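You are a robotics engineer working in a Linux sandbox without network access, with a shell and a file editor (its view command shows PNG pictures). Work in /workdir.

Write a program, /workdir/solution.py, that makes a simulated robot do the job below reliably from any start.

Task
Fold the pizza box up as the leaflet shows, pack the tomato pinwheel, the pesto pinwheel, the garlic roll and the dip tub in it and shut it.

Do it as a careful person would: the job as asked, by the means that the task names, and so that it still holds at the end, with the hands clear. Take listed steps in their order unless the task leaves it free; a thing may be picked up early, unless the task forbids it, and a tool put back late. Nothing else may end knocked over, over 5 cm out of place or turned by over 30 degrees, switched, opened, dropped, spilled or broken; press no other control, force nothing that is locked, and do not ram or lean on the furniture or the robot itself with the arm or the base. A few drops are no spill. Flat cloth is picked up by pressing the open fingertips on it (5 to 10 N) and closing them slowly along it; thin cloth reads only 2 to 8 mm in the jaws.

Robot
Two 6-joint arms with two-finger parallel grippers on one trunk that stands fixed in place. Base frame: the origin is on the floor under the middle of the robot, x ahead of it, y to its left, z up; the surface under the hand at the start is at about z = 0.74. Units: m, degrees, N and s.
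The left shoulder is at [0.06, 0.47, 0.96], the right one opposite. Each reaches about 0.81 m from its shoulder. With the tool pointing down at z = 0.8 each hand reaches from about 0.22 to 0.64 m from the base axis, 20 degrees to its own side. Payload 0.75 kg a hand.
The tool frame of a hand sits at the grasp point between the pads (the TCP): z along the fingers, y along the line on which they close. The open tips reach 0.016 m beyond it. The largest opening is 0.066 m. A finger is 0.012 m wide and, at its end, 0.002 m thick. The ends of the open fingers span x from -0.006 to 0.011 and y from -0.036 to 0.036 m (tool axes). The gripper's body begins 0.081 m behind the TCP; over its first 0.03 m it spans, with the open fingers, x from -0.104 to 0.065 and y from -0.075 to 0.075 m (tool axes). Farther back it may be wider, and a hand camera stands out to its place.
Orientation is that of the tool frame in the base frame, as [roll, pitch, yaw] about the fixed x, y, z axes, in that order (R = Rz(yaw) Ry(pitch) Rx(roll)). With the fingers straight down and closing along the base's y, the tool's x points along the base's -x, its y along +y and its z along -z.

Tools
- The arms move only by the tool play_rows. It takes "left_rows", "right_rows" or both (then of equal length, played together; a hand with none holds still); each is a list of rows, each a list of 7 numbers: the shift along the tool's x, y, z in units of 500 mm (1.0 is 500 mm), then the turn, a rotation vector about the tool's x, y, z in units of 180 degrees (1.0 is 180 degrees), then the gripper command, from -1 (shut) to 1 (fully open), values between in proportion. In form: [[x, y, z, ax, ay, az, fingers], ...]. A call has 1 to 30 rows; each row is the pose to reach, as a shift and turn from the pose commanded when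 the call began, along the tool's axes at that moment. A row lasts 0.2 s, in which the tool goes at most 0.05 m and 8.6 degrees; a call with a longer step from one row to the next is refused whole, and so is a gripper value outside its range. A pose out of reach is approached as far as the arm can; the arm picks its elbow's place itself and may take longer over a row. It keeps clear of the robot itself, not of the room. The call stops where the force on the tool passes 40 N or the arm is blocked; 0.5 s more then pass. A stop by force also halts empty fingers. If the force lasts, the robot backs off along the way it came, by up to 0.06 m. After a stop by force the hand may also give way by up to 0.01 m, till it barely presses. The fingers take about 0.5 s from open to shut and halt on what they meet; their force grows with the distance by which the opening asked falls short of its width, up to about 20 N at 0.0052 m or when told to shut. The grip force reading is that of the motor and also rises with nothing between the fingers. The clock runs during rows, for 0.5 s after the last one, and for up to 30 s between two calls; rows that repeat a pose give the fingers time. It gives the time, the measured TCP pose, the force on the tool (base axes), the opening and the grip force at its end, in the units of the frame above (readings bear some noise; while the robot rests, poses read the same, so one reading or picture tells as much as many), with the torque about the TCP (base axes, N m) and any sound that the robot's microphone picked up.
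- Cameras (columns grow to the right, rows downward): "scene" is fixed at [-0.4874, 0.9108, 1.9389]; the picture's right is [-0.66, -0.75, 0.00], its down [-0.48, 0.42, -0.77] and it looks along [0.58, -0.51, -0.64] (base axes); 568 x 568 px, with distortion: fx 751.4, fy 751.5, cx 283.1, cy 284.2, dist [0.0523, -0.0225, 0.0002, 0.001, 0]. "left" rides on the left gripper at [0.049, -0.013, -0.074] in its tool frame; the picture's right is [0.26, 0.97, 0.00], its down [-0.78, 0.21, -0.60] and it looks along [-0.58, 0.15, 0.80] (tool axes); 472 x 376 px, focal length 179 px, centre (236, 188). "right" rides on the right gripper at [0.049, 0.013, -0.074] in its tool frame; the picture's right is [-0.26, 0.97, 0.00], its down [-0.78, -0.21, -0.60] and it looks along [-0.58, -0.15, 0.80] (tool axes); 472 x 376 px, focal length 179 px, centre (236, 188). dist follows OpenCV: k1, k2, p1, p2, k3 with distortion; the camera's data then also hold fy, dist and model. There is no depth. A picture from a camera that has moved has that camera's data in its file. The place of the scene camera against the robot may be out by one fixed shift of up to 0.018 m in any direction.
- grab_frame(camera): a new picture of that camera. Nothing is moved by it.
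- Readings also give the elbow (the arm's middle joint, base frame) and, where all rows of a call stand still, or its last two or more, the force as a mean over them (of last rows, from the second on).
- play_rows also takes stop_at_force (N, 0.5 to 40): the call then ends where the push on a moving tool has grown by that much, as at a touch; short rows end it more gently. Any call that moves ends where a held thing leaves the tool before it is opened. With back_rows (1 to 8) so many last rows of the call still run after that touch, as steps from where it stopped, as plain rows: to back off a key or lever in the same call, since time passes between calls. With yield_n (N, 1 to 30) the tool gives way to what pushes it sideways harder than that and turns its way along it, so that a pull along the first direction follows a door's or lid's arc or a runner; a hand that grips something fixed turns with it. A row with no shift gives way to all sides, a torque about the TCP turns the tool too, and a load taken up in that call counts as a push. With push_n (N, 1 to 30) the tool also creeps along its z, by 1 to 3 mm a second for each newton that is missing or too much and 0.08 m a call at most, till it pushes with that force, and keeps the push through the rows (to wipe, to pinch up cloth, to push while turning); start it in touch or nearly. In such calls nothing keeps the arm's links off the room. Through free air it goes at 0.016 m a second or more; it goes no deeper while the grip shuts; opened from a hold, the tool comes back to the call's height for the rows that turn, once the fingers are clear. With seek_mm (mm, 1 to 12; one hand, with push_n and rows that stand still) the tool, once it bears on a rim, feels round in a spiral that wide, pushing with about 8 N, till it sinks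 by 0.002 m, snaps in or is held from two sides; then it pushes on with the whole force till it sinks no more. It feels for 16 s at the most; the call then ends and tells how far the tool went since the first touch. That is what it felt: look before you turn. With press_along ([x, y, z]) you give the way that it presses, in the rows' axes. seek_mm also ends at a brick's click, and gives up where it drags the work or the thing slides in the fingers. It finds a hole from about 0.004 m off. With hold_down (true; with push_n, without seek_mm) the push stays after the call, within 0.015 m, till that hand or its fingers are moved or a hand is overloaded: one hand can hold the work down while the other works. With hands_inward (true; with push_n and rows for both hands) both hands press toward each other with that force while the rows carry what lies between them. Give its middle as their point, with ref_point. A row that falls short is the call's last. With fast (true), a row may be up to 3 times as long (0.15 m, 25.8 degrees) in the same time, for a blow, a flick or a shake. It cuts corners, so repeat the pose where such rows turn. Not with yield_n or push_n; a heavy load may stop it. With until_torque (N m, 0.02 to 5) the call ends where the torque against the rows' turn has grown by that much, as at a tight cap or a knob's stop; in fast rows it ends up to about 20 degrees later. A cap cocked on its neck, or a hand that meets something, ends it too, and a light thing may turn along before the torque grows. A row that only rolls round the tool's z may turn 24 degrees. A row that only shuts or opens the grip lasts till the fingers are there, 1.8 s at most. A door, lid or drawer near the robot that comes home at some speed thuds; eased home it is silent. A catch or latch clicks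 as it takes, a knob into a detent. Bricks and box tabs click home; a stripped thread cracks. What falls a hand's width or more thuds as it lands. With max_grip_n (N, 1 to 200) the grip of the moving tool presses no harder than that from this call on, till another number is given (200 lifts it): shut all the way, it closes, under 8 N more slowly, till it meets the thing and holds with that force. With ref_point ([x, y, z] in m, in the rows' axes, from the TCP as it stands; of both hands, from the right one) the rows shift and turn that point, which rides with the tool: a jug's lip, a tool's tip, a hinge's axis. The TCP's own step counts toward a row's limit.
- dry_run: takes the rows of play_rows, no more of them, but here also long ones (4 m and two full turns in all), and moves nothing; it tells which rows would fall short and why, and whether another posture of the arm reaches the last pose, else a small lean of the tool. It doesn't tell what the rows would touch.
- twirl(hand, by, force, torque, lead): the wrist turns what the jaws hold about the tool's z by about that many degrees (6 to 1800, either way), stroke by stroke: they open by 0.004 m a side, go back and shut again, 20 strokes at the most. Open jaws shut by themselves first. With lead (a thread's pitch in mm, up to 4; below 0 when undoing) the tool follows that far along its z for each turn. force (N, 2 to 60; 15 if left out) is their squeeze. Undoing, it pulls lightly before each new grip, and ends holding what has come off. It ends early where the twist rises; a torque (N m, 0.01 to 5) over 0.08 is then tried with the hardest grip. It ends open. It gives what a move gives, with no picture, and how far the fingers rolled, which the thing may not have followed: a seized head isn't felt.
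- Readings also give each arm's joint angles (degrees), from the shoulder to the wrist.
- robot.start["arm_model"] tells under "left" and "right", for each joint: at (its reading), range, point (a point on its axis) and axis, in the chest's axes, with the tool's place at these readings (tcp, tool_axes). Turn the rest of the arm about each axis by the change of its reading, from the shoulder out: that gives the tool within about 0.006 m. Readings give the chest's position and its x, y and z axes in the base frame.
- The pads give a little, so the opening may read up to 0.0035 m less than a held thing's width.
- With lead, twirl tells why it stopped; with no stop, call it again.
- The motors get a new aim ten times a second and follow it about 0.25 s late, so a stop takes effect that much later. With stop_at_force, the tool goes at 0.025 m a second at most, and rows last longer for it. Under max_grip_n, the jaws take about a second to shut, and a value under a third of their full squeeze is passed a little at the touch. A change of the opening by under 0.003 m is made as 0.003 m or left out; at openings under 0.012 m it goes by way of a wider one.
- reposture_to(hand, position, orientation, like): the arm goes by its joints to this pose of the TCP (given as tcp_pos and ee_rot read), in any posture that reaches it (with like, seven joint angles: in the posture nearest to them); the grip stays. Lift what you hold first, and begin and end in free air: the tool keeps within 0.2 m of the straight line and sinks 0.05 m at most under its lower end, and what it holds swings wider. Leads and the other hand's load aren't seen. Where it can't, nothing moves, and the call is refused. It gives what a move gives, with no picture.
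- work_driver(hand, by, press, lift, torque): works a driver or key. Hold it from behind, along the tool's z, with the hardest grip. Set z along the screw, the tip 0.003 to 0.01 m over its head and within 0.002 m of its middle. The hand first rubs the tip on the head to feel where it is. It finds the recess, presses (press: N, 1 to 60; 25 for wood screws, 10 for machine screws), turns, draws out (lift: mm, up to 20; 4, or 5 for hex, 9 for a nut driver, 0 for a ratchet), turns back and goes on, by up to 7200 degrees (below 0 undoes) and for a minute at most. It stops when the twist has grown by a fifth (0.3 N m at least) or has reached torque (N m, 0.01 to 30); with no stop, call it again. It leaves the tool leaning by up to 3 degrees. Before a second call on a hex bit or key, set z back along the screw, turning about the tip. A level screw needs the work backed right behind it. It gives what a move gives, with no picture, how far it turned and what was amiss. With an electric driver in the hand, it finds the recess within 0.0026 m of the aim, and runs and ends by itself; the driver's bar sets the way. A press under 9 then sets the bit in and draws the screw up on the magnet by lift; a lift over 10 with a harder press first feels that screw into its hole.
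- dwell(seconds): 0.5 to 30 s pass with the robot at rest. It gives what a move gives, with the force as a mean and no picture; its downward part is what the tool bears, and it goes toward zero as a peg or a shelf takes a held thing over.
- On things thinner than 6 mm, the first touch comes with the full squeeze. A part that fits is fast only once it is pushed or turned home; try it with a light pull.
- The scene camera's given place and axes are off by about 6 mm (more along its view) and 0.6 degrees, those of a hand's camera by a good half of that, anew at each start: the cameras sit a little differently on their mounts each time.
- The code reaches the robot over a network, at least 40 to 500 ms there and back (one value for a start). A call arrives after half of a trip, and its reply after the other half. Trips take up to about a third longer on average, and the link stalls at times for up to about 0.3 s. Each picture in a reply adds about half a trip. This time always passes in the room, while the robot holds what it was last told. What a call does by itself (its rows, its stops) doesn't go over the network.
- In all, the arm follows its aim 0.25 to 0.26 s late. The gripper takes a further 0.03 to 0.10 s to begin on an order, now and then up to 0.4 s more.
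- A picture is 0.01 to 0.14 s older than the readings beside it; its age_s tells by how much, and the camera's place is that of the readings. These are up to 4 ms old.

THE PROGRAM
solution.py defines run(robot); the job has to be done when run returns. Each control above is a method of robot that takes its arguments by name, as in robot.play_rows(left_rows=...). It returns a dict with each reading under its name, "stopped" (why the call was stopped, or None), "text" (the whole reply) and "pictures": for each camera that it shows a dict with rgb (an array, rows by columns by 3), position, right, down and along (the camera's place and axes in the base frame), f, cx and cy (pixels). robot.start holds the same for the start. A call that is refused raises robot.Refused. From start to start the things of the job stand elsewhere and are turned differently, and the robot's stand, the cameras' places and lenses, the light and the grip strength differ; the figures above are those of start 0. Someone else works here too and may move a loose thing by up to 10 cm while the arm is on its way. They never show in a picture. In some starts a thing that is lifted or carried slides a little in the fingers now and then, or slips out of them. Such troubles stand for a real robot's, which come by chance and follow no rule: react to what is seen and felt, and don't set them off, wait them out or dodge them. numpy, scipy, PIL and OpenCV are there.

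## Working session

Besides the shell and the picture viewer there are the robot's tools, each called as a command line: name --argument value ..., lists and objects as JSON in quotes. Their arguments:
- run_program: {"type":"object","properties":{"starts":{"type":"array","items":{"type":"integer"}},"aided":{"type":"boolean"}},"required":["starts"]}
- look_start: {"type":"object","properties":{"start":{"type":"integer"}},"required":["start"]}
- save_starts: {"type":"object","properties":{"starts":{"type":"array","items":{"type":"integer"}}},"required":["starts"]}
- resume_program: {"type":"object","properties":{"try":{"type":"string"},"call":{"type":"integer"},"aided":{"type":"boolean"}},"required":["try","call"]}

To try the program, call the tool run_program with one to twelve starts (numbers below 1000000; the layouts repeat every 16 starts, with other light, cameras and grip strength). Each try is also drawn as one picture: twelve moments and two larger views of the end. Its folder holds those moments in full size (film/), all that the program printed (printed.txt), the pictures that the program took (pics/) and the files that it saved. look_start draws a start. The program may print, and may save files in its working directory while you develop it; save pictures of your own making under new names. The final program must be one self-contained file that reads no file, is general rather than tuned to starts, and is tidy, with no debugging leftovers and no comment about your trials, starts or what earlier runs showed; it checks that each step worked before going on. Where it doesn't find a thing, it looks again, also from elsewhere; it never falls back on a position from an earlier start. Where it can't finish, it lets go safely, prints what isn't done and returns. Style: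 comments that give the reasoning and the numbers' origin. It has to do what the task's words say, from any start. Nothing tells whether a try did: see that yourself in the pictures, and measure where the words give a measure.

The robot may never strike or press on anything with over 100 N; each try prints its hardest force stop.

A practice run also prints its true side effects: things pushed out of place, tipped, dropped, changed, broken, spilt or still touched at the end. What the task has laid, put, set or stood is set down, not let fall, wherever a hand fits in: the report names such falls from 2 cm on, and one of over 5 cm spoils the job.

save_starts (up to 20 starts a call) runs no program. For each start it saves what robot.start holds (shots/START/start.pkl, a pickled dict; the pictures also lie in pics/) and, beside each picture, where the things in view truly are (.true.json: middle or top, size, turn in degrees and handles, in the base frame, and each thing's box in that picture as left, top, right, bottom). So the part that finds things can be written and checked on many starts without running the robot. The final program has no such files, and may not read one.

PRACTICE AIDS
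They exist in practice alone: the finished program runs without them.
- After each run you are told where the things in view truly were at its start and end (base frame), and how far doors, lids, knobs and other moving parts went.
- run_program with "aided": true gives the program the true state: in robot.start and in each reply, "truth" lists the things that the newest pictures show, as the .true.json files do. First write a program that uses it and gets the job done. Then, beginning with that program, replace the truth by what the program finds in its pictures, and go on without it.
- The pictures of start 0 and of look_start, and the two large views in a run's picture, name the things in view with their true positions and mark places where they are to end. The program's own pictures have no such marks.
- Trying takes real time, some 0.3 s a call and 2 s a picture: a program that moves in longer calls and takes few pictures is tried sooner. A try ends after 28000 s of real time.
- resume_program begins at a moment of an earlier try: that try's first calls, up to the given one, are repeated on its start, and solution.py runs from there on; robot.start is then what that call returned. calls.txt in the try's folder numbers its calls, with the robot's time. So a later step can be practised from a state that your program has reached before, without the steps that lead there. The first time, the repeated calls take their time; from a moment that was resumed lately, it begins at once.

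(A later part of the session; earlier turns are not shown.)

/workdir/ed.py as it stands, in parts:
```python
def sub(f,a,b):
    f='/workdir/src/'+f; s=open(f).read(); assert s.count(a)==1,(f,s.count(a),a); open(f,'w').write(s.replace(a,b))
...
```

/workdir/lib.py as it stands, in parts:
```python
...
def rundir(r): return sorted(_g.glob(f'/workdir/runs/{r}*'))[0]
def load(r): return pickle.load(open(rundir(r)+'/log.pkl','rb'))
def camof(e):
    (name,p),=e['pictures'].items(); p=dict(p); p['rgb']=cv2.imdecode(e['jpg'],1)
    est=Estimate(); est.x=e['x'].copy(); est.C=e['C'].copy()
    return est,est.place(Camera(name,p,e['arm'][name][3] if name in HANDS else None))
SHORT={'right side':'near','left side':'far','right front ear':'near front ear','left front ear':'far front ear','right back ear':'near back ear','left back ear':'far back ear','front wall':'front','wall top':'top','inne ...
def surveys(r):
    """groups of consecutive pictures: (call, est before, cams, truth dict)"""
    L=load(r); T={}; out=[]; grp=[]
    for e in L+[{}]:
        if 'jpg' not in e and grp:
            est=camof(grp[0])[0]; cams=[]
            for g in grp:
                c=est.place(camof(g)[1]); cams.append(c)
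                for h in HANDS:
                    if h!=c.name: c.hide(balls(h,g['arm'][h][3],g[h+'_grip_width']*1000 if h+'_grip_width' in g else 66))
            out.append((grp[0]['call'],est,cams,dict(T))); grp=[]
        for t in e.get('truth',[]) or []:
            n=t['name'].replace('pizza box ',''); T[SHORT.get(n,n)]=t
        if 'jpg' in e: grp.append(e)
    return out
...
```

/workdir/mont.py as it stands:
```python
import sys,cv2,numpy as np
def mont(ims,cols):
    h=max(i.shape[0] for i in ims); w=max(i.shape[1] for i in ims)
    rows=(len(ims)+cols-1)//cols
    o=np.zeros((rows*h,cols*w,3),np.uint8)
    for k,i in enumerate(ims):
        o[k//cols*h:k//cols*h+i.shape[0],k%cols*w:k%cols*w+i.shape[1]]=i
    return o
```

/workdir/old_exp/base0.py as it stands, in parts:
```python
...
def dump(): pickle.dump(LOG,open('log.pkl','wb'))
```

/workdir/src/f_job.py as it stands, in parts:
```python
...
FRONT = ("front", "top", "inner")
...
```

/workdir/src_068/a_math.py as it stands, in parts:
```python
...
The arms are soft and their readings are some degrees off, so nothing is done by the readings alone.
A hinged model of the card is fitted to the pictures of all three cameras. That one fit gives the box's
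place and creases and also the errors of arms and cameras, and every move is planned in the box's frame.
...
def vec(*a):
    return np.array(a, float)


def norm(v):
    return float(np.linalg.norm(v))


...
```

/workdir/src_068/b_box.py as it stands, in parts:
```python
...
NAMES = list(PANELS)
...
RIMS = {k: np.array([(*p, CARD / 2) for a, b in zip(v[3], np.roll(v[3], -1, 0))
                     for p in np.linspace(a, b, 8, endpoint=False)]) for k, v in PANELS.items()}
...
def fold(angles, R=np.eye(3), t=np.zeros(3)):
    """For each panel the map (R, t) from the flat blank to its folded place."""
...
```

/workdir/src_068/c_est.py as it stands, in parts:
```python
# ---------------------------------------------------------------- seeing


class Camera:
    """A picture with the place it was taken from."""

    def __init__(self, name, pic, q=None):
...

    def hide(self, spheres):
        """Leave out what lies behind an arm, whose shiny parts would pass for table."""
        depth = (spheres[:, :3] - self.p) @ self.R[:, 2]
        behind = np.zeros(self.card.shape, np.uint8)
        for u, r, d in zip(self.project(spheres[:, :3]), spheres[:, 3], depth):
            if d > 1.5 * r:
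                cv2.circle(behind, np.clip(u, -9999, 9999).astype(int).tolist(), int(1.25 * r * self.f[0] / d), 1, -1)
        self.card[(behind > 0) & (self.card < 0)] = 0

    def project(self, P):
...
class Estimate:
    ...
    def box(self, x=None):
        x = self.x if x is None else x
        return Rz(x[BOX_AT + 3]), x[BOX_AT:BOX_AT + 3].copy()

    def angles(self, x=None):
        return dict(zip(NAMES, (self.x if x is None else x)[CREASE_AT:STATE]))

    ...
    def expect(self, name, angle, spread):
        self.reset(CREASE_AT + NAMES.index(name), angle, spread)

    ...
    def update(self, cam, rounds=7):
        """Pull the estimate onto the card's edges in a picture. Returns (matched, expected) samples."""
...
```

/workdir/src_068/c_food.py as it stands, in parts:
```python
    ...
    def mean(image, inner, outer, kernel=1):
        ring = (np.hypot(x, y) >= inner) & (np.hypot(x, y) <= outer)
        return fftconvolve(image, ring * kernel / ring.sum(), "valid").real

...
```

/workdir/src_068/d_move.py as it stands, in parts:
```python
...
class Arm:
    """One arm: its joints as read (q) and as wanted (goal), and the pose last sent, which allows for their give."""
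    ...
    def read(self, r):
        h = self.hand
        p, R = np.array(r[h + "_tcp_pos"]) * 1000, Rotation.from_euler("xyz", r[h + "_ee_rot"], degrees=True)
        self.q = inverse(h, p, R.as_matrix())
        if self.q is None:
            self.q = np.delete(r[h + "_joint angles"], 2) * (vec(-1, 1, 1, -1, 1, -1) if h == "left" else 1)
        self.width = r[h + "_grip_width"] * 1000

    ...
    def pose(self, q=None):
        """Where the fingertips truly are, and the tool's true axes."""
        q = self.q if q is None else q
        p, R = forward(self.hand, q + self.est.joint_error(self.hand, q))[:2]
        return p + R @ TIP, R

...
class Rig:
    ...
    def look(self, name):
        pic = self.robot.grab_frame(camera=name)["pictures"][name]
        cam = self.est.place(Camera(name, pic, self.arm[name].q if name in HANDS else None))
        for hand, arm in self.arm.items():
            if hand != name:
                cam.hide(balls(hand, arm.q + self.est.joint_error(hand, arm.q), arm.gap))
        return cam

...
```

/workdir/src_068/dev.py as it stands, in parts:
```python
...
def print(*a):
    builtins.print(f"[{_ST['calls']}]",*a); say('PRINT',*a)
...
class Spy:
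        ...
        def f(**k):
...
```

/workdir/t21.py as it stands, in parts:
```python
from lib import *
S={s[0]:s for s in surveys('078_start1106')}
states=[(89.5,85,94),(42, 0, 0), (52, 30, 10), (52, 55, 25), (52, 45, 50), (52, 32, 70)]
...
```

View /workdir/v/pv.png

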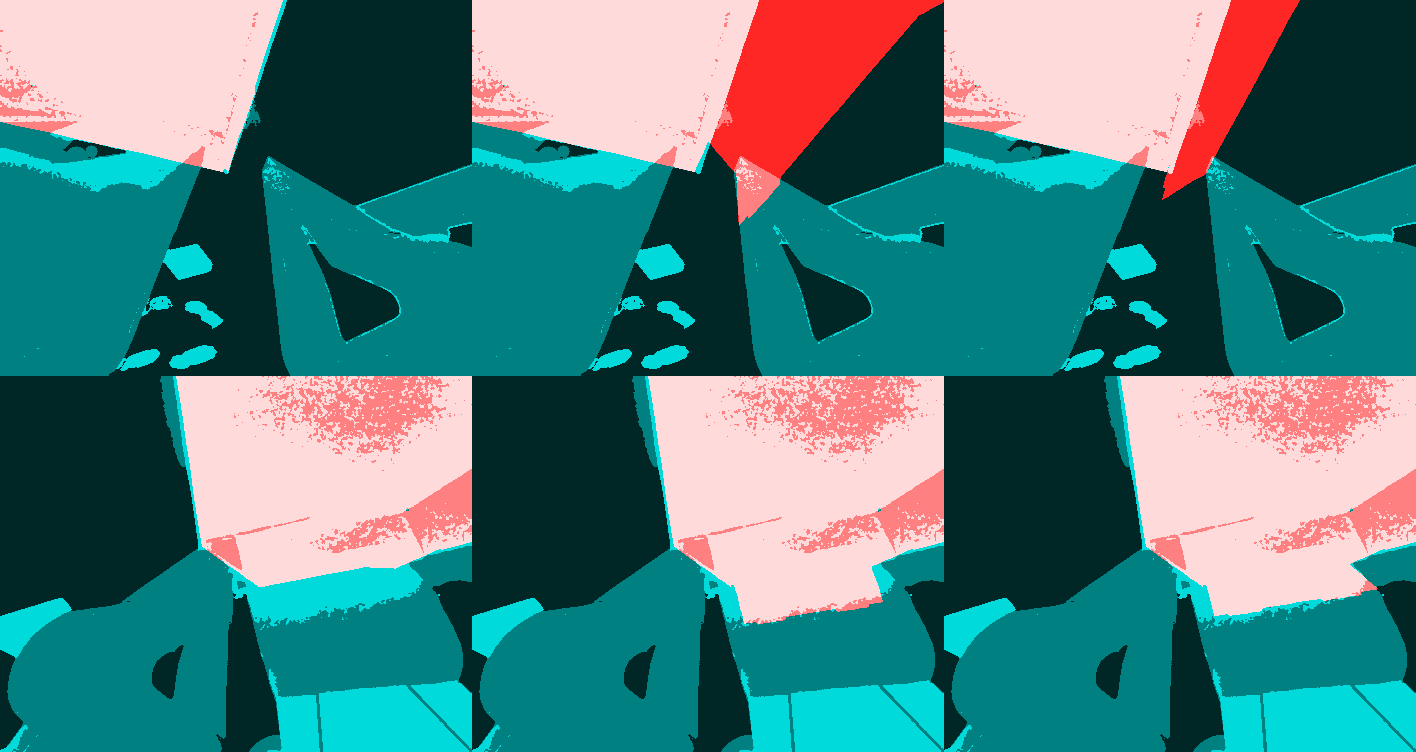

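```bash
cd /workdir && sed -n '128,157p' src/a_math.py; cat > t22.py <<'E'
from lib import *
# median darkness masks of the hand cameras by gap
acc={}
for r in ('078_start1100','078_start1101','078_start1102','078_start1104','078_start1105','078_start1106','078_start1107'):
    for e in load(r):
        if 'jpg' not in e: continue
        (name,p),=e['pictures'].items()
        if name=='scene': continue
        w=e[name+'_grip_width']*1000 if name+'_grip_width' in e else e['arm'][name][4]
        k=0 if w<4 else 38 if 36<w<40 else 66 if w>64 else None
        if k is None: continue
        acc.setdefault((name,k),[]).append((cv2.imdecode(e['jpg'],1).mean(2)<55).astype(np.float32))
print({k:len(v) for k,v in acc.items()})
M={k:np.mean(v,0) for k,v in acc.items()}; pickle.dump(M,open('fm.pkl','wb'))
cv2.imwrite('v/pv.png',mont([np.repeat((255-M[k]*255).astype(np.uint8)[...,None],3,2) for k in sorted(M)],3))
E
OMP_NUM_THREADS=1 python3 t22.py
```

```text
        arm = (c - at[:last + 1]) / 1000
        torque[:last + 1] += 9.81 * kg * (axes[:last + 1, 1] * arm[:, 0] - axes[:last + 1, 0] * arm[:, 1])
    return torque


def tool(azimuth, lean, roll=0.0):
    """Fingers leaning from straight down toward an azimuth; at roll 0 the camera is underneath."""
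    return Rz(azimuth) @ Ry(-lean) @ DOWN @ Rz(roll)


def balls(hand, q, gap):
    """The arm from the elbow on as spheres (x, y, z, radius), sized by the gripper's stated spans and by pictures.

    The first ten are the fingers, then come the rail, the camera, the motor, the wrist and the forearm."""
    p, R, _, at = forward(hand, q)
    lens = 13 if hand == "right" else -13
    local = [(x, s * (gap / 2 + y), z, r) for x, y, z, r in
             ((2.5, 2, 12, 5), (2, 5, 0, 9), (1, 9, -15, 13), (0, 12, -32, 18), (0, 15, -55, 24)) for s in (1, -1)]
    local += [(0, y, -91, 25) for y in (-56, -28, 0, 28, 56)]
    local += [(50, lens, -82, 13), (-50, 0, -125, 16), (-88, 0, -116, 30), (-6, 0, -128, 32), (0, 0, -165, 28)]
    local = np.array(local, float)
    fore = [np.r_[at[3] + (at[2] - at[3]) * k / FORE, r]
            for k, r in ((0, 32), (50, 42), (95, 42), (150, 30), (210, 30), (255, 32), (300, 42))]
    return np.r_[np.c_[local[:, :3] @ R.T + p, local[:, 3]], fore]


def apart(a, b):
    return float((np.linalg.norm(a[:, None, :3] - b[:, :3], axis=2) - a[:, None, 3] - b[:, 3]).min())


{('left', 66): 246, ('right', 66): 221, ('left', 0): 89, ('right', 0): 87, ('left', 38): 32, ('right', 38): 10}
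```

View /workdir/v/pv.png

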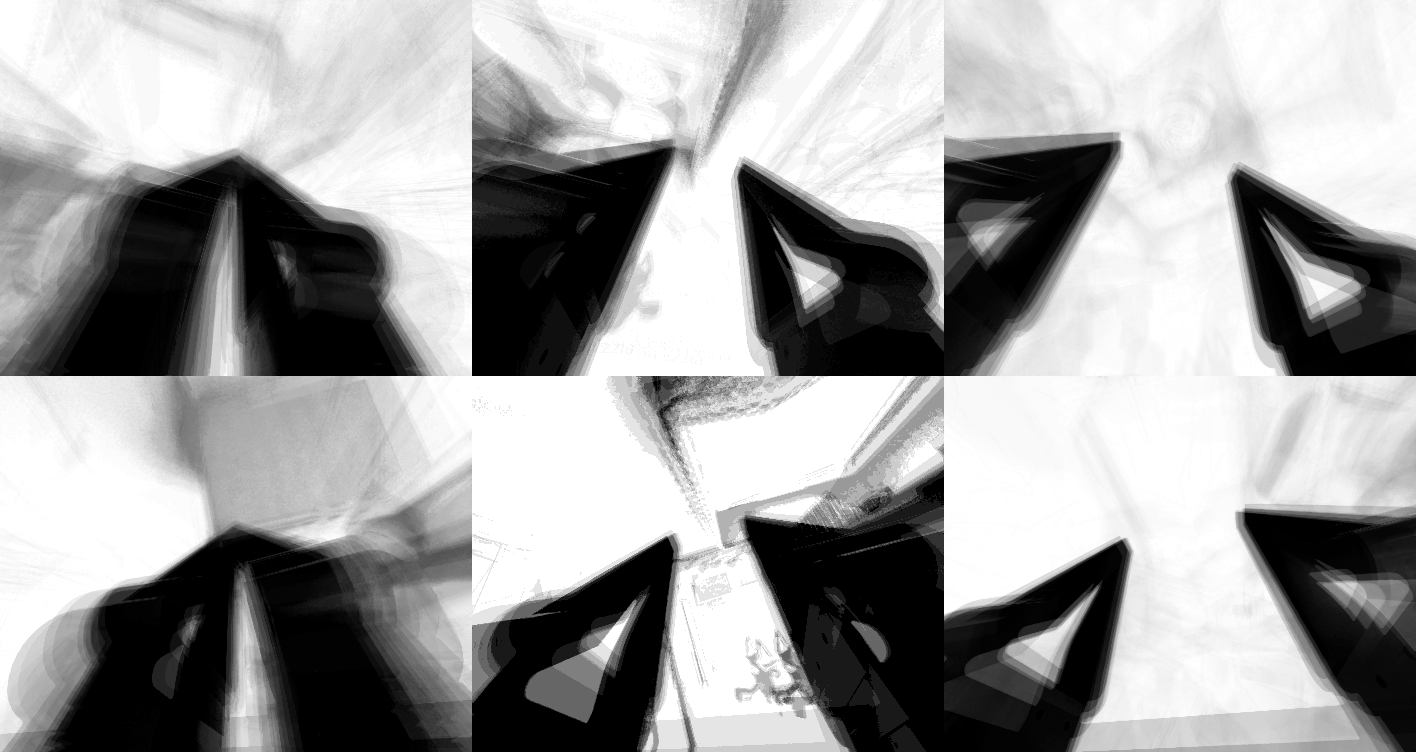

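```bash
cd /workdir && python3 - <<'E'
from ed import *
sub('c_est.py','''    def hide(self, spheres):
        """Leave out what lies behind an arm, whose shiny parts would pass for table."""
''','''    def hide(self, spheres):
        """Leave out an arm: its shiny parts would pass for table, and its dark ones, lit by the card, for card."""
''')
sub('c_est.py','''        self.card[(behind > 0) & (self.card < 0)] = 0
''','''        self.card[(behind > 0) & ((self.card < 0) | (self.light < 62))] = 0

    def hide_fingers(self, tips, R, gap):
        """The same for the hand that carries the camera."""
        for side in (1, -1):
            corners = self.project((FINGER + Y * gap / 2) * vec(1, side, 1) @ R.T + tips)
            cv2.fillConvexPoly(self.card, cv2.convexHull(corners.astype(np.int32)), 0)
''')
sub('c_est.py','''# ---------------------------------------------------------------- seeing

''','''# ---------------------------------------------------------------- seeing

# A hull round one finger of the shut hand, a little wider than its outline in the pictures: tool axes, from the tip.
FINGER = np.array([(7, -1, 1), (7, 4, 1), (-6, -1, 1), (19, -1, -50), (21, 30, -45), (25, 35, -85), (-25, -1, -85)])

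''')
sub('d_move.py','''            if hand != name:
                cam.hide(''','''            if hand == name:
                cam.hide_fingers(*arm.pose(), arm.width)
            else:
                cam.hide(''')
s=open('lib.py').read()
s=s.replace("""                    if h!=c.name: c.hide(""","""                    if h==c.name:
                        if OWN: a=Arm.__new__(Arm); a.hand,a.est,a.q=h,est,g['arm'][h][3]; c.hide_fingers(*a.pose(),g[h+'_grip_width']*1000 if h+'_grip_width' in g else g['arm'][h][4])
                    else: c.hide(""").replace("def surveys(r):","def surveys(r,OWN=True):")
open('lib.py','w').write(s)
E
cat > t23.py <<'E'
from lib import *
ims=[]
for r,calls in (('078_start1106',(200,201,207,208,211,212)),('078_start1102',(60,61,62,63,64,65,66,67,68,69,70,71,72,73,74,75,76,77,78,79,80,81,82,83,84,85,86,87,88,89,90))):
    for e in load(r):
        if e['call'] in calls and 'jpg' in e and 'scene' not in e['pictures']:
            est,c=camof(e); h=c.name; a=Arm.__new__(Arm); a.hand,a.est,a.q=h,est,e['arm'][h][3]
            c.card[:]=1; c.hide_fingers(*a.pose(),e['arm'][h][4])
            im=cv2.convertScaleAbs(cv2.imdecode(e['jpg'],1)[...,::-1].copy(),alpha=1.6)
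            cs,_=cv2.findContours((c.card==0).astype(np.uint8),cv2.RETR_LIST,cv2.CHAIN_APPROX_NONE); cv2.drawContours(im,cs,-1,(0,255,0),1); ims.append(im)
cv2.imwrite('v/pv.png',mont(ims[:9],3))
E
OMP_NUM_THREADS=1 python3 t23.py; grep -n 'RIMS' src/b_box.py
```

```text
47:RIMS = {k: np.array([(*p, CARD / 2) for a, b in zip(v[3], np.roll(v[3], -1, 0))
```

View /workdir/v/pv.png

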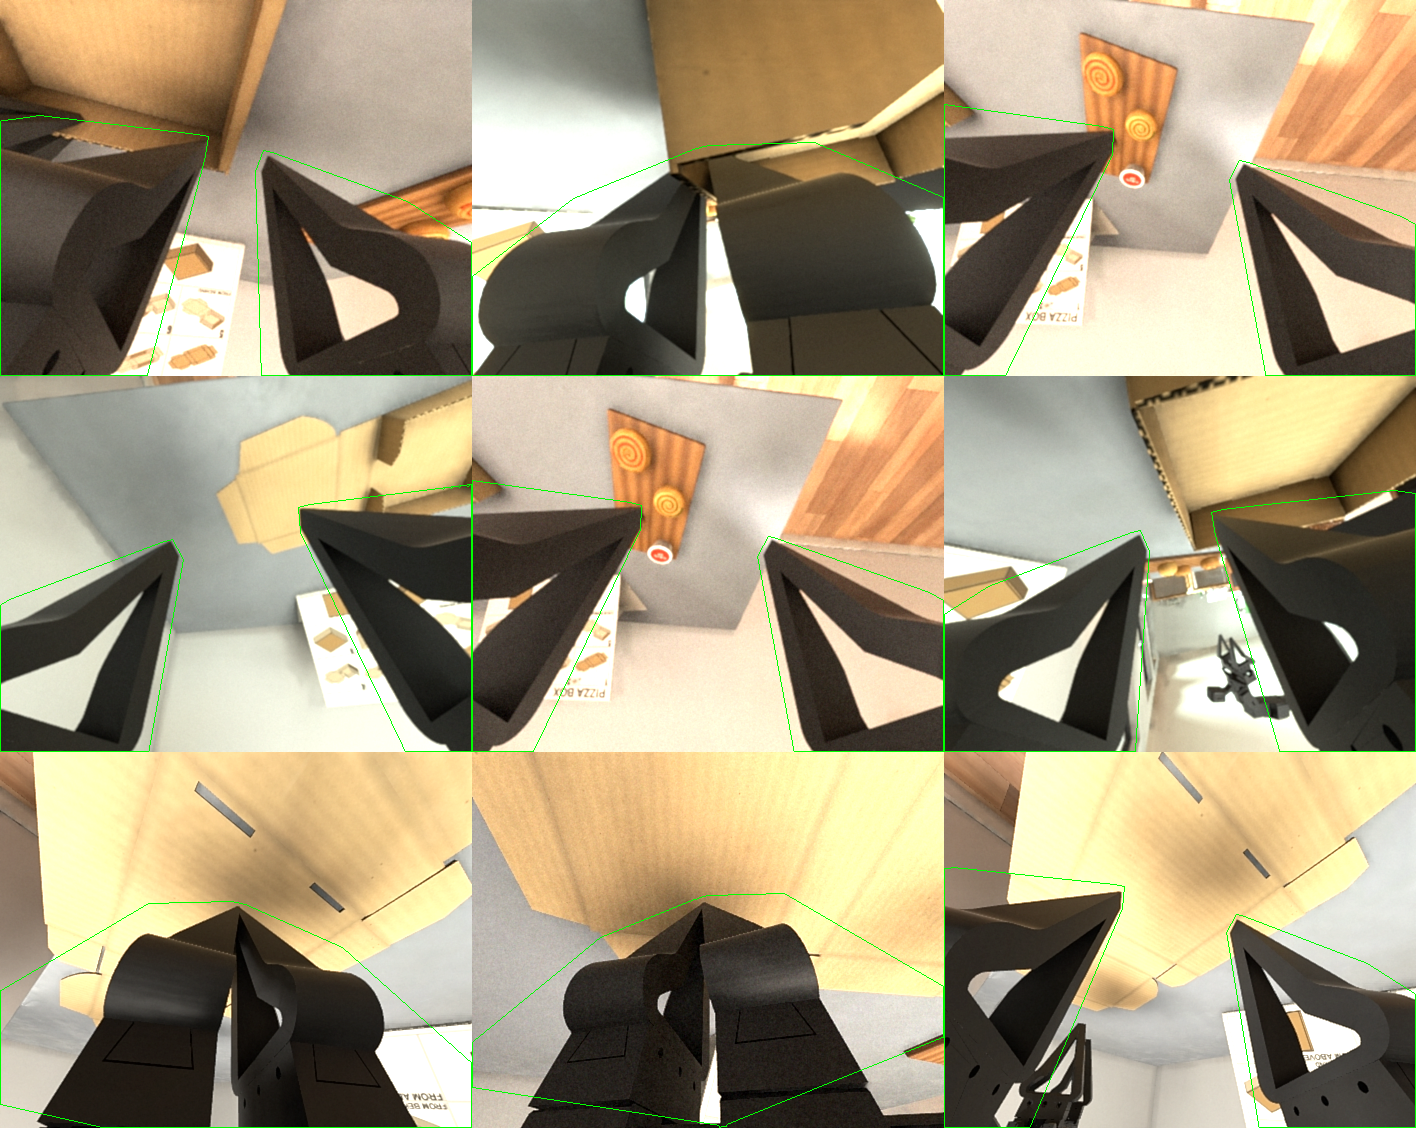

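```bash
cd /workdir && cat > t24.py <<'E'
from lib import *
import re,multiprocessing as mp
def scores(est,cams,options):
    sc=np.zeros((len(options),len(cams)))
    for k,option in enumerate(options):
        panels = fold({**est.angles(), **option}, *est.box())
        outlines = [RIMS[name] @ R.T + t for name, (R, t) in panels.items()]
        for j,cam in enumerate(cams):
            covered = np.zeros(cam.card.shape, np.uint8)
            for P in outlines: cv2.fillPoly(covered, [np.clip(cam.project(P) * 4, -40000, 40000).astype(np.int32)], 1, shift=2)
            at=next(iter(option)); R, t = est.panels()[at]; pixel = norm(R @ RIMS[at].mean(0) + t - cam.p) / cam.f[0]
            rim = np.ones((2 * round(2.5 / pixel) + 1,) * 2)
            sc[k,j]=pixel ** 2 * (np.sum(cam.card[cv2.dilate(covered, rim) > 0] > 0)- np.sum(cam.card[cv2.erode(covered, rim) > 0] < 0))
    return sc
def one(r):
    lines=[(int(m[1]),m[2]) for l in open(rundir(r)+'/log.txt') if (m:=re.match(r'\[(\d+)\] (.*)',l))]
    out={}
    for own in (False,True):
        for c,est,cams,T in surveys(r,own):
            if len(cams)<3: continue
            cams=cams[:3]; prev=[l for k,l in lines if k<c and not l.startswith((' ','OFFSET','=='))]; nxt=[l for k,l in lines if k>=c and l.startswith('== done')]
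            if not prev or not nxt and 'seat_tabs' not in prev[-1]: continue
            p=prev[-1]; title=nxt[0][8:].split(' t ')[0] if nxt else ''; A=est.angles()
            if p.startswith('seat_tabs'):
                kind='front_stands'; O=[dict(zip(FRONT,s)) for s in [(89.5,85,94),(42, 0, 0), (52, 30, 10), (52, 55, 25), (52, 45, 50), (52, 32, 70)]]; good=[o['front']>80 for o in O]
            elif p.startswith(('lift<crease','park<lid_flap')) and 'crease' in ' '.join(prev[-4:]) or p.startswith('raise_front') and len(prev)>2 and prev[-2].startswith('raise_front'):
                n={'the far side':'far','the near side':'near','raising the front wall':'front'}.get(title,title[4:]); kind=n
                if n not in NAMES: continue
                O=[{n:a} for a in (A[n],*range(0,101,10))]; least={'far':62,'near':62,'front':25,'flap':37}.get(n,79); good=[o[n]>=least for o in O]
                if n in T and T[n]['now']<least: continue
            elif p.startswith(('tuck','lift<shut','shut')) and A['lid']>50 and T['lid']['now']>88:
                kind='shut:'+p.split()[0]; st=((88,91),(85,80),(88,68),(52,52),(52,25),(30,5),(8,0),(12,60),(12,110)); O=[{'back':b,'lid':l} for b,l in st]; good=[b+l>174 for b,l in st]; est.expect('flap',88,1)
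            elif p.startswith('raise_lid') and T['back']['now']>70 and T['lid']['now']<25:
                kind='lid up'; st=((90,10),(88,91),(85,80),(88,68),(52,52),(52,25),(30,5),(8,0),(12,60),(12,110)); O=[{'back':b,'lid':l} for b,l in st]; good=[k==0 for k in range(len(st))]
            else: continue
            S=scores(est,cams,O); s=S.sum(1); s[0]+=500; good=np.array(good)
            w=np.flatnonzero(~good)[s[~good].argmax()]; g=np.flatnonzero(good)[s[good].argmax()]
            out.setdefault((kind,r,c),[]).append((s[g]-s[w],np.round(S[g]-S[w])))
    return out
if __name__=='__main__':
    R=[d.split('/')[-1] for p in sys.argv[1:] for d in sorted(glob.glob(f'runs/{p}*'))]
    D={}
    for o in mp.Pool(4).map(one,R): D.update(o)
    pickle.dump(D,open('t24.pkl','wb'))
    for kind in sorted({k[0] for k in D}):
        K=[k for k in D if k[0]==kind and len(D[k])==2]
        for j in (0,1): print(kind,len(K),'own' if j else 'old',np.sort([D[k][j][0] for k in K]).round()[[0,1,2,3,len(K)//2]] if len(K)>3 else [D[k][j][0] for k in K],'worst',(w:=min(K,key=lambda k:D[k][j][0]))[1:],D[w][j][1])
E
nproc; time OMP_NUM_THREADS=1 python3 t24.py 063 066 069 078
```

```text
2
far 26 old [ 6412.  6955.  7114.  7143. 11075.] worst ('066_start61', 78) [1295. 3483. 1134.]
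far 26 own [ 6324.  6895.  7033.  7055. 10976.] worst ('066_start61', 78) [1295. 3483. 1046.]
far wing 25 old [ 700.  985. 1017. 1034. 2564.] worst ('066_start58', 279) [  7. 146.  47.]
far wing 25 own [ 189.  270.  311.  323. 1555.] worst ('063_start53', 272) [   0. -311.    0.]
flap 25 old [ 294.  552.  610.  627. 1366.] worst ('066_start62', 303) [   0. -193.  -13.]
flap 25 own [ 384.  514.  558.  607. 1111.] worst ('066_start62', 303) [   0. -102.  -13.]
front 26 old [3435. 4716. 5169. 5697. 7830.] worst ('078_start1104', 190) [   7. 3429.    0.]
front 26 own [3435. 4442. 5026. 5047. 7249.] worst ('078_start1104', 190) [   7. 3429.    0.]
front_stands 26 old [-2306.  3097.  3511.  3696.  5844.] worst ('078_start1106', 199) [   33.  4192. -7031.]
front_stands 26 own [2344. 4140. 4176. 4294. 5452.] worst ('078_start1107', 213) [   0. 1844.    0.]
lid up 25 old [ 7893.  9133. 10373. 10412. 14174.] worst ('078_start1105', 386) [  74.  398. 6921.]
lid up 25 own [5567. 5614. 6484. 6555. 8832.] worst ('078_start1105', 386) [  74.  234. 4759.]
near 26 old [ 445.  588.  606.  608. 1114.] worst ('063_start50', 107) [-24. -10. -21.]
near 26 own [ 443.  580.  602.  602. 1212.] worst ('063_start50', 107) [-24. -10. -23.]
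near wing 25 old [ 770.  814.  867.  890. 1981.] worst ('063_start57', 268) [  0.   0. 270.]
near wing 25 own [ 645.  724.  763.  792. 1878.] worst ('063_start57', 268) [  0.   0. 145.]
shut:shut 19 old [7148. 8008. 8152. 8205. 8569.] worst ('066_start59', 395) [ -43. 4192. 2499.]
shut:shut 19 own [6418. 6990. 7131. 7145. 7414.] worst ('066_start59', 395) [ -43. 3544. 2418.]
shut:shut<noisy 6 old [8362. 8704. 8960. 9151. 9151.] worst ('078_start1105', 409) [  71. 5672. 2118.]
shut:shut<noisy 6 own [7024. 7524. 7532. 7633. 7633.] worst ('078_start1105', 409) [  71. 4579. 1874.]
shut:tuck<<genexpr> 25 old [6997. 7279. 7789. 8020. 9364.] worst ('078_start1102', 401) [   0. 4799. 1698.]
shut:tuck<<genexpr> 25 own [6093. 6569. 6885. 6994. 8428.] worst ('078_start1102', 401) [   0. 3678. 1914.]
real	2m41.712s
user	4m52.003s
sys	0m24.963s
```

```bash
cd /workdir && ls && ls src && wc -l src/*.py && cat build.py
```

```text
build.py
ed.py
ex.sh
final_068.py
fm.pkl
hack_bias.py
hack_drop.py
hack_move.py
hack_noise.py
hb.sh
hd.sh
lg.sh
lib.py
lint.py
mont.py
off.py
old_exp
pf.py
pics
pv.py
runs
shots
sm.sh
solution.py
src
src_048
src_067
src_068
src_old
start0
t1.py
t10.py
t11.py
t12.py
t13.py
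t14.py
t15.py
t16.py
t2.py
t20.py
t21.py
t22.py
t23.py
t24.pkl
t24.py
t3.py
t4.py
t5.py
t6.py
t7.py
t8.py
t9.py
v
a_math.py
b_box.py
c_est.py
c_food.py
d_move.py
dev.py
e_job.py
f_job.py
  157 src/a_math.py
  114 src/b_box.py
  308 src/c_est.py
   56 src/c_food.py
  276 src/d_move.py
   87 src/dev.py
  255 src/e_job.py
  622 src/f_job.py
 1875 total
#!/usr/bin/env python3
"""build.py final | build.py [stop=TITLE] [RUN CHECKPOINT]"""
import sys,glob,pickle,base64,zlib
s='\n\n'.join(open(f).read().strip('\n')+'\n' for f in sorted(glob.glob('src/[a-y]_*.py')))
args=[a for a in sys.argv[1:] if not a.startswith('stop=')]; stop=next((a[5:] for a in sys.argv if a.startswith('stop=')),None)
if args!=['final']:
    res=None
    if args:
        run=glob.glob(f'runs/{args[0]}*')[0]; ck=pickle.load(open(run+'/ck.pkl','rb'))
        name=next(k for k in ck if args[1] in k); n,st=ck[name]
        res=(n,base64.b64encode(zlib.compress(st)).decode(),name); print('resume',run,n,name)
    s+=f'RESUME={res!r}\nSTOP={stop!r}\n'+open('src/dev.py').read()
compile(s,'solution.py','exec'); open('solution.py','w').write(s)
```

```bash
cd /workdir && cat src/a_math.py src/b_box.py
```

```text
"""Fold a flat pizza box as its leaflet shows, pack the four foods in it and shut it.

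The arms are soft and their readings are some degrees off, so nothing is done by the readings alone.
A hinged model of the card is fitted to the pictures of all three cameras. That one fit gives the box's
place and creases and also the errors of arms and cameras, and every move is planned in the box's frame.

Creases spring back, so each panel is bent well past its place. One hand works while the other pins or
holds the card. Each step is checked by the jaws' opening, by sound or by a picture; one that has failed
is begun again from a new look.
"""
import re
from contextlib import suppress
from copy import deepcopy
from functools import partial
from itertools import product

import cv2
import numpy as np
from numpy.lib.stride_tricks import sliding_window_view
from scipy.ndimage import map_coordinates
from scipy.signal import fftconvolve
from scipy.spatial.transform import Rotation

# Lengths are millimetres and angles degrees throughout; only the calls to the robot use metres.
HANDS = ("left", "right")
X, Y, UP = np.eye(3)
NONE = np.zeros(3)
# The table's top and near edge in the base frame, and the top of the 12 mm serving board.
TABLE, TABLE_EDGE, BOARD = 740.0, 270.0, 752.0


def turn(vec):
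    return cv2.Rodrigues(np.radians(np.asarray(vec, float)))[0]


def turn_vec(R):
    return Rotation.from_matrix(R).as_rotvec(degrees=True)


def Rx(a):
    return turn([a, 0, 0])


def Ry(a):
    return turn([0, a, 0])


def Rz(a):
    return turn([0, 0, a])


def vec(*a):
    return np.array(a, float)


def norm(v):
    return float(np.linalg.norm(v))


def unit(v):
    return np.asarray(v, float) / norm(v)


def cos(a):
    return np.cos(np.radians(a))


def sin(a):
    return np.sin(np.radians(a))


def atan2(y, x):
    return np.degrees(np.arctan2(y, x))


def wrap(a):
    return (a + 180) % 360 - 180


class Trouble(Exception):
    """A step did not come out as it should."""


# ---------------------------------------------------------------- the arm

# Link lengths from robot.start["arm_model"], with all joints turned back to zero.
UPPER = vec(59.55, 0, 300)
FORE = 300.0
WRIST_TO_TCP = 199.7
DOWN = np.diag([-1.0, 1.0, -1.0])
SHOULDER = {"left": vec(60, 470, 960), "right": vec(60, -470, 960)}


def forward(hand, q):
    """TCP, tool axes and the six joints' axes and points."""
    s = SHOULDER[hand]
    R0 = Rz(q[0])
    elbow = s + R0 @ Ry(q[1]) @ UPPER
    R2 = R0 @ Ry(q[1] + q[2])
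    wrist = elbow + R2[:, 2] * FORE
    R3 = R2 @ Rz(q[3])
    R = R3 @ Ry(q[4]) @ Rz(q[5])
    axes = np.array([UP, R0[:, 1], R0[:, 1], R2[:, 2], R3[:, 1], R[:, 2]])
    return wrist + R[:, 2] * WRIST_TO_TCP, R, axes, np.array([s, s, elbow, wrist, wrist, wrist])


def inverse(hand, p, R):
    """The joints for a tool pose (elbow up, wrist bent down), or None out of reach."""
    w = p - R[:, 2] * WRIST_TO_TCP - SHOULDER[hand]
    a, skew = norm(UPPER), atan2(UPPER[0], UPPER[2])
    c = (w @ w - a * a - FORE * FORE) / (2 * a * FORE)
    if c > 0.9995:
        return None
    bend = np.degrees(np.arccos(c))
    q0 = atan2(w[1], w[0])
    q1 = atan2(np.hypot(w[0], w[1]), w[2]) - atan2(FORE * sin(bend), a + FORE * c) - skew
    M = (Rz(q0) @ Ry(q1 + bend + skew)).T @ R
    q4 = np.degrees(np.arccos(np.clip(M[2, 2], -1, 1)))
    return vec(q0, q1, bend + skew, atan2(M[1, 2], M[0, 2]), q4, atan2(M[2, 1], -M[2, 0]))


def weight_torque(hand, q):
    """Rough torque of the arm's own weight on each joint (N m): three lumps, upper arm to hand."""
    _, R, axes, at = forward(hand, q)
    torque = np.zeros(6)
    for last, kg, c in ((1, 0.8, 0.3 * at[1] + 0.7 * at[2]), (2, 0.75, 0.4 * at[2] + 0.6 * at[3]),
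                        (5, 0.9, at[3] + 90 * R[:, 2] - 12 * R[:, 0])):
        arm = (c - at[:last + 1]) / 1000
        torque[:last + 1] += 9.81 * kg * (axes[:last + 1, 1] * arm[:, 0] - axes[:last + 1, 0] * arm[:, 1])
    return torque


def tool(azimuth, lean, roll=0.0):
    """Fingers leaning from straight down toward an azimuth; at roll 0 the camera is underneath."""
    return Rz(azimuth) @ Ry(-lean) @ DOWN @ Rz(roll)


def balls(hand, q, gap):
    """The arm from the elbow on as spheres (x, y, z, radius), sized by the gripper's stated spans and by pictures.

    The first ten are the fingers, then come the rail, the camera, the motor, the wrist and the forearm."""
    p, R, _, at = forward(hand, q)
    lens = 13 if hand == "right" else -13
    local = [(x, s * (gap / 2 + y), z, r) for x, y, z, r in
             ((2.5, 2, 12, 5), (2, 5, 0, 9), (1, 9, -15, 13), (0, 12, -32, 18), (0, 15, -55, 24)) for s in (1, -1)]
    local += [(0, y, -91, 25) for y in (-56, -28, 0, 28, 56)]
    local += [(50, lens, -82, 13), (-50, 0, -125, 16), (-88, 0, -116, 30), (-6, 0, -128, 32), (0, 0, -165, 28)]
    local = np.array(local, float)
    fore = [np.r_[at[3] + (at[2] - at[3]) * k / FORE, r]
            for k, r in ((0, 32), (50, 42), (95, 42), (150, 30), (210, 30), (255, 32), (300, 42))]
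    return np.r_[np.c_[local[:, :3] @ R.T + p, local[:, 3]], fore]


def apart(a, b):
    return float((np.linalg.norm(a[:, None, :3] - b[:, :3], axis=2) - a[:, None, 3] - b[:, 3]).min())


# ---------------------------------------------------------------- the box

# Box frame: origin on the table under the middle of the base, +y toward the front wall, -y toward
# the lid, +x toward the side that is far from the robot. Outlines are those of the flat blank,
# as measured in pictures of it.
CARD = 3.0


def mirror(outline):
    return [(-x, y) for x, y in outline[::-1]]


def both(half):
    return half + mirror(half)


def blank():
    """name: (parent, a point of its crease, the crease's axis for folding inward, outline)."""
    panels = {
        "base": (None, (0, 0), (0, 0), both([(81.5, -86.5), (81.5, 86.5)])),
        "front": ("base", (0, 86.5), (1, 0), both([(81.6, 86.5), (81.6, 136.5)])),
        "top": ("front", (0, 136.5), (1, 0), both([(78, 136.5), (78, 143.6)])),
        "inner": ("top", (0, 143.6), (1, 0),
                  both([(78, 143.6), (75.5, 192), (62, 192), (60, 195), (29, 195), (27, 192)])),
        "back": ("base", (0, -86.5), (-1, 0), both([(81.4, -136.6), (81.4, -86.5)])),
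        "lid": ("back", (0, -136.6), (-1, 0), both([(77.2, -299), (77.3, -136.6)])),
        "flap": ("lid", (0, -299), (-1, 0), both([(60, -340.3), (71, -299)])),
    }
    for s, side in ((1, "far"), (-1, "near")):
        f = (lambda outline: outline) if s > 0 else mirror
        panels[side] = ("base", (81.5 * s, 0), (0, -s),
                        f([(81.5, -83.3), (131.5, -83.3), (131.5, 83.3), (81.5, 83.3)]))
        panels[side + " front ear"] = (side, (0, 83.3), (1, 0), f(
            [(84.9, 83.3), (129.7, 83.3), (129.7, 123.8), (119, 142.4), (84.9, 142.4)]))
        panels[side + " back ear"] = (side, (0, -83.3), (-1, 0), f(
            [(84.9, -139.4), (119.2, -139.4), (129.7, -120), (129.7, -83.3), (84.9, -83.3)]))
        panels[side + " wing"] = ("lid", (77.3 * s, 0), (0, -s), f(
            [(77.3, -291), (117.9, -275.5), (118, -188), (109.8, -169.3), (101.4, -156.6),
             (93.5, -148.6), (86, -143.3), (77.3, -141.8)]))
    return {k: (v[0], vec(*v[1], CARD / 2), vec(*v[2], 0), np.array(v[3], float)) for k, v in panels.items()}


PANELS = blank()
NAMES = list(PANELS)
PANEL_BLOCK = {k: (np.r_[v[3].min(0), 0], np.r_[v[3].max(0), CARD]) for k, v in PANELS.items()}
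# The outlines in short steps, so that they can be drawn even where a corner lies behind a camera.
RIMS = {k: np.array([(*p, CARD / 2) for a, b in zip(v[3], np.roll(v[3], -1, 0))
                     for p in np.linspace(a, b, 8, endpoint=False)]) for k, v in PANELS.items()}
SLOT = [(26.8, 77), (26.8, 81.5), (63.2, 81.5), (63.2, 77)]


def inside(outline, p):
    a, b = outline[:, None], np.roll(outline, -1, 0)[:, None]
    across = (a[..., 1] > p[:, 1]) != (b[..., 1] > p[:, 1])
    x = a[..., 0] + (b[..., 0] - a[..., 0]) * (p[:, 1] - a[..., 1]) / (b[..., 1] - a[..., 1] + 1e-9)
    return (across & (p[:, 0] < x)).sum(0) % 2 == 1


def face_samples():
    """Points spread evenly over each panel, from a 10 mm lattice that is askew to its edges."""
    P = np.array([(x, y, CARD / 2) for x, y in product(range(-380, 380, 10), repeat=2)]) @ Rz(31.7).T
    return {name: P[inside(panel[3], P)] for name, panel in PANELS.items()}


def edge_samples():
    """Points every 4 mm along the panels' rims: panel, place, outward normal, the panel beyond a crease."""
    rims = [(n, PANELS[n][3]) for n in NAMES] + [("base", np.array(s)) for s in (SLOT, mirror(SLOT))]
    panel, place, normal, beyond = [], [], [], []
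    for name, outline in rims:
        for a, b in zip(outline, np.roll(outline, -1, 0)):
            length = norm(b - a)
            if length < 4:
                continue
            count, t = max(1, int(length / 4)), (b - a) / length
            p = a + np.outer(1.5 + (np.arange(count) + 0.5) / count * (length - 3), t)
            n = vec(t[1], -t[0])
            other = np.full(count, -1)
            for k, m in enumerate(NAMES):
                if m != name:
                    other[inside(PANELS[m][3], p + n)] = k
            panel += [NAMES.index(name)] * count
            place += list(p)
            normal += [n] * count
            beyond += list(other)
    return np.array(panel), np.array(place), np.array(normal), np.array(beyond)


FACES = face_samples()
EDGE_PANEL, EDGE_PLACE, EDGE_NORMAL, EDGE_BEYOND = edge_samples()


def ancestry():
    moves = np.zeros((len(NAMES), len(NAMES)), bool)
    for i, name in enumerate(NAMES):
        while name != "base":
            moves[i, NAMES.index(name)] = True
            name = PANELS[name][0]
    return moves


MOVED_BY = ancestry()


def fold(angles, R=np.eye(3), t=np.zeros(3)):
    """For each panel the map (R, t) from the flat blank to its folded place."""
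    out = {"base": (R, t)}
    for name, (parent, pivot, axis, _) in PANELS.items():
        if parent:
            Rp, tp = out[parent]
            Q = turn(axis * angles.get(name, 0.0))
            out[name] = (Rp @ Q, tp + Rp @ (pivot - Q @ pivot))
    return out
```

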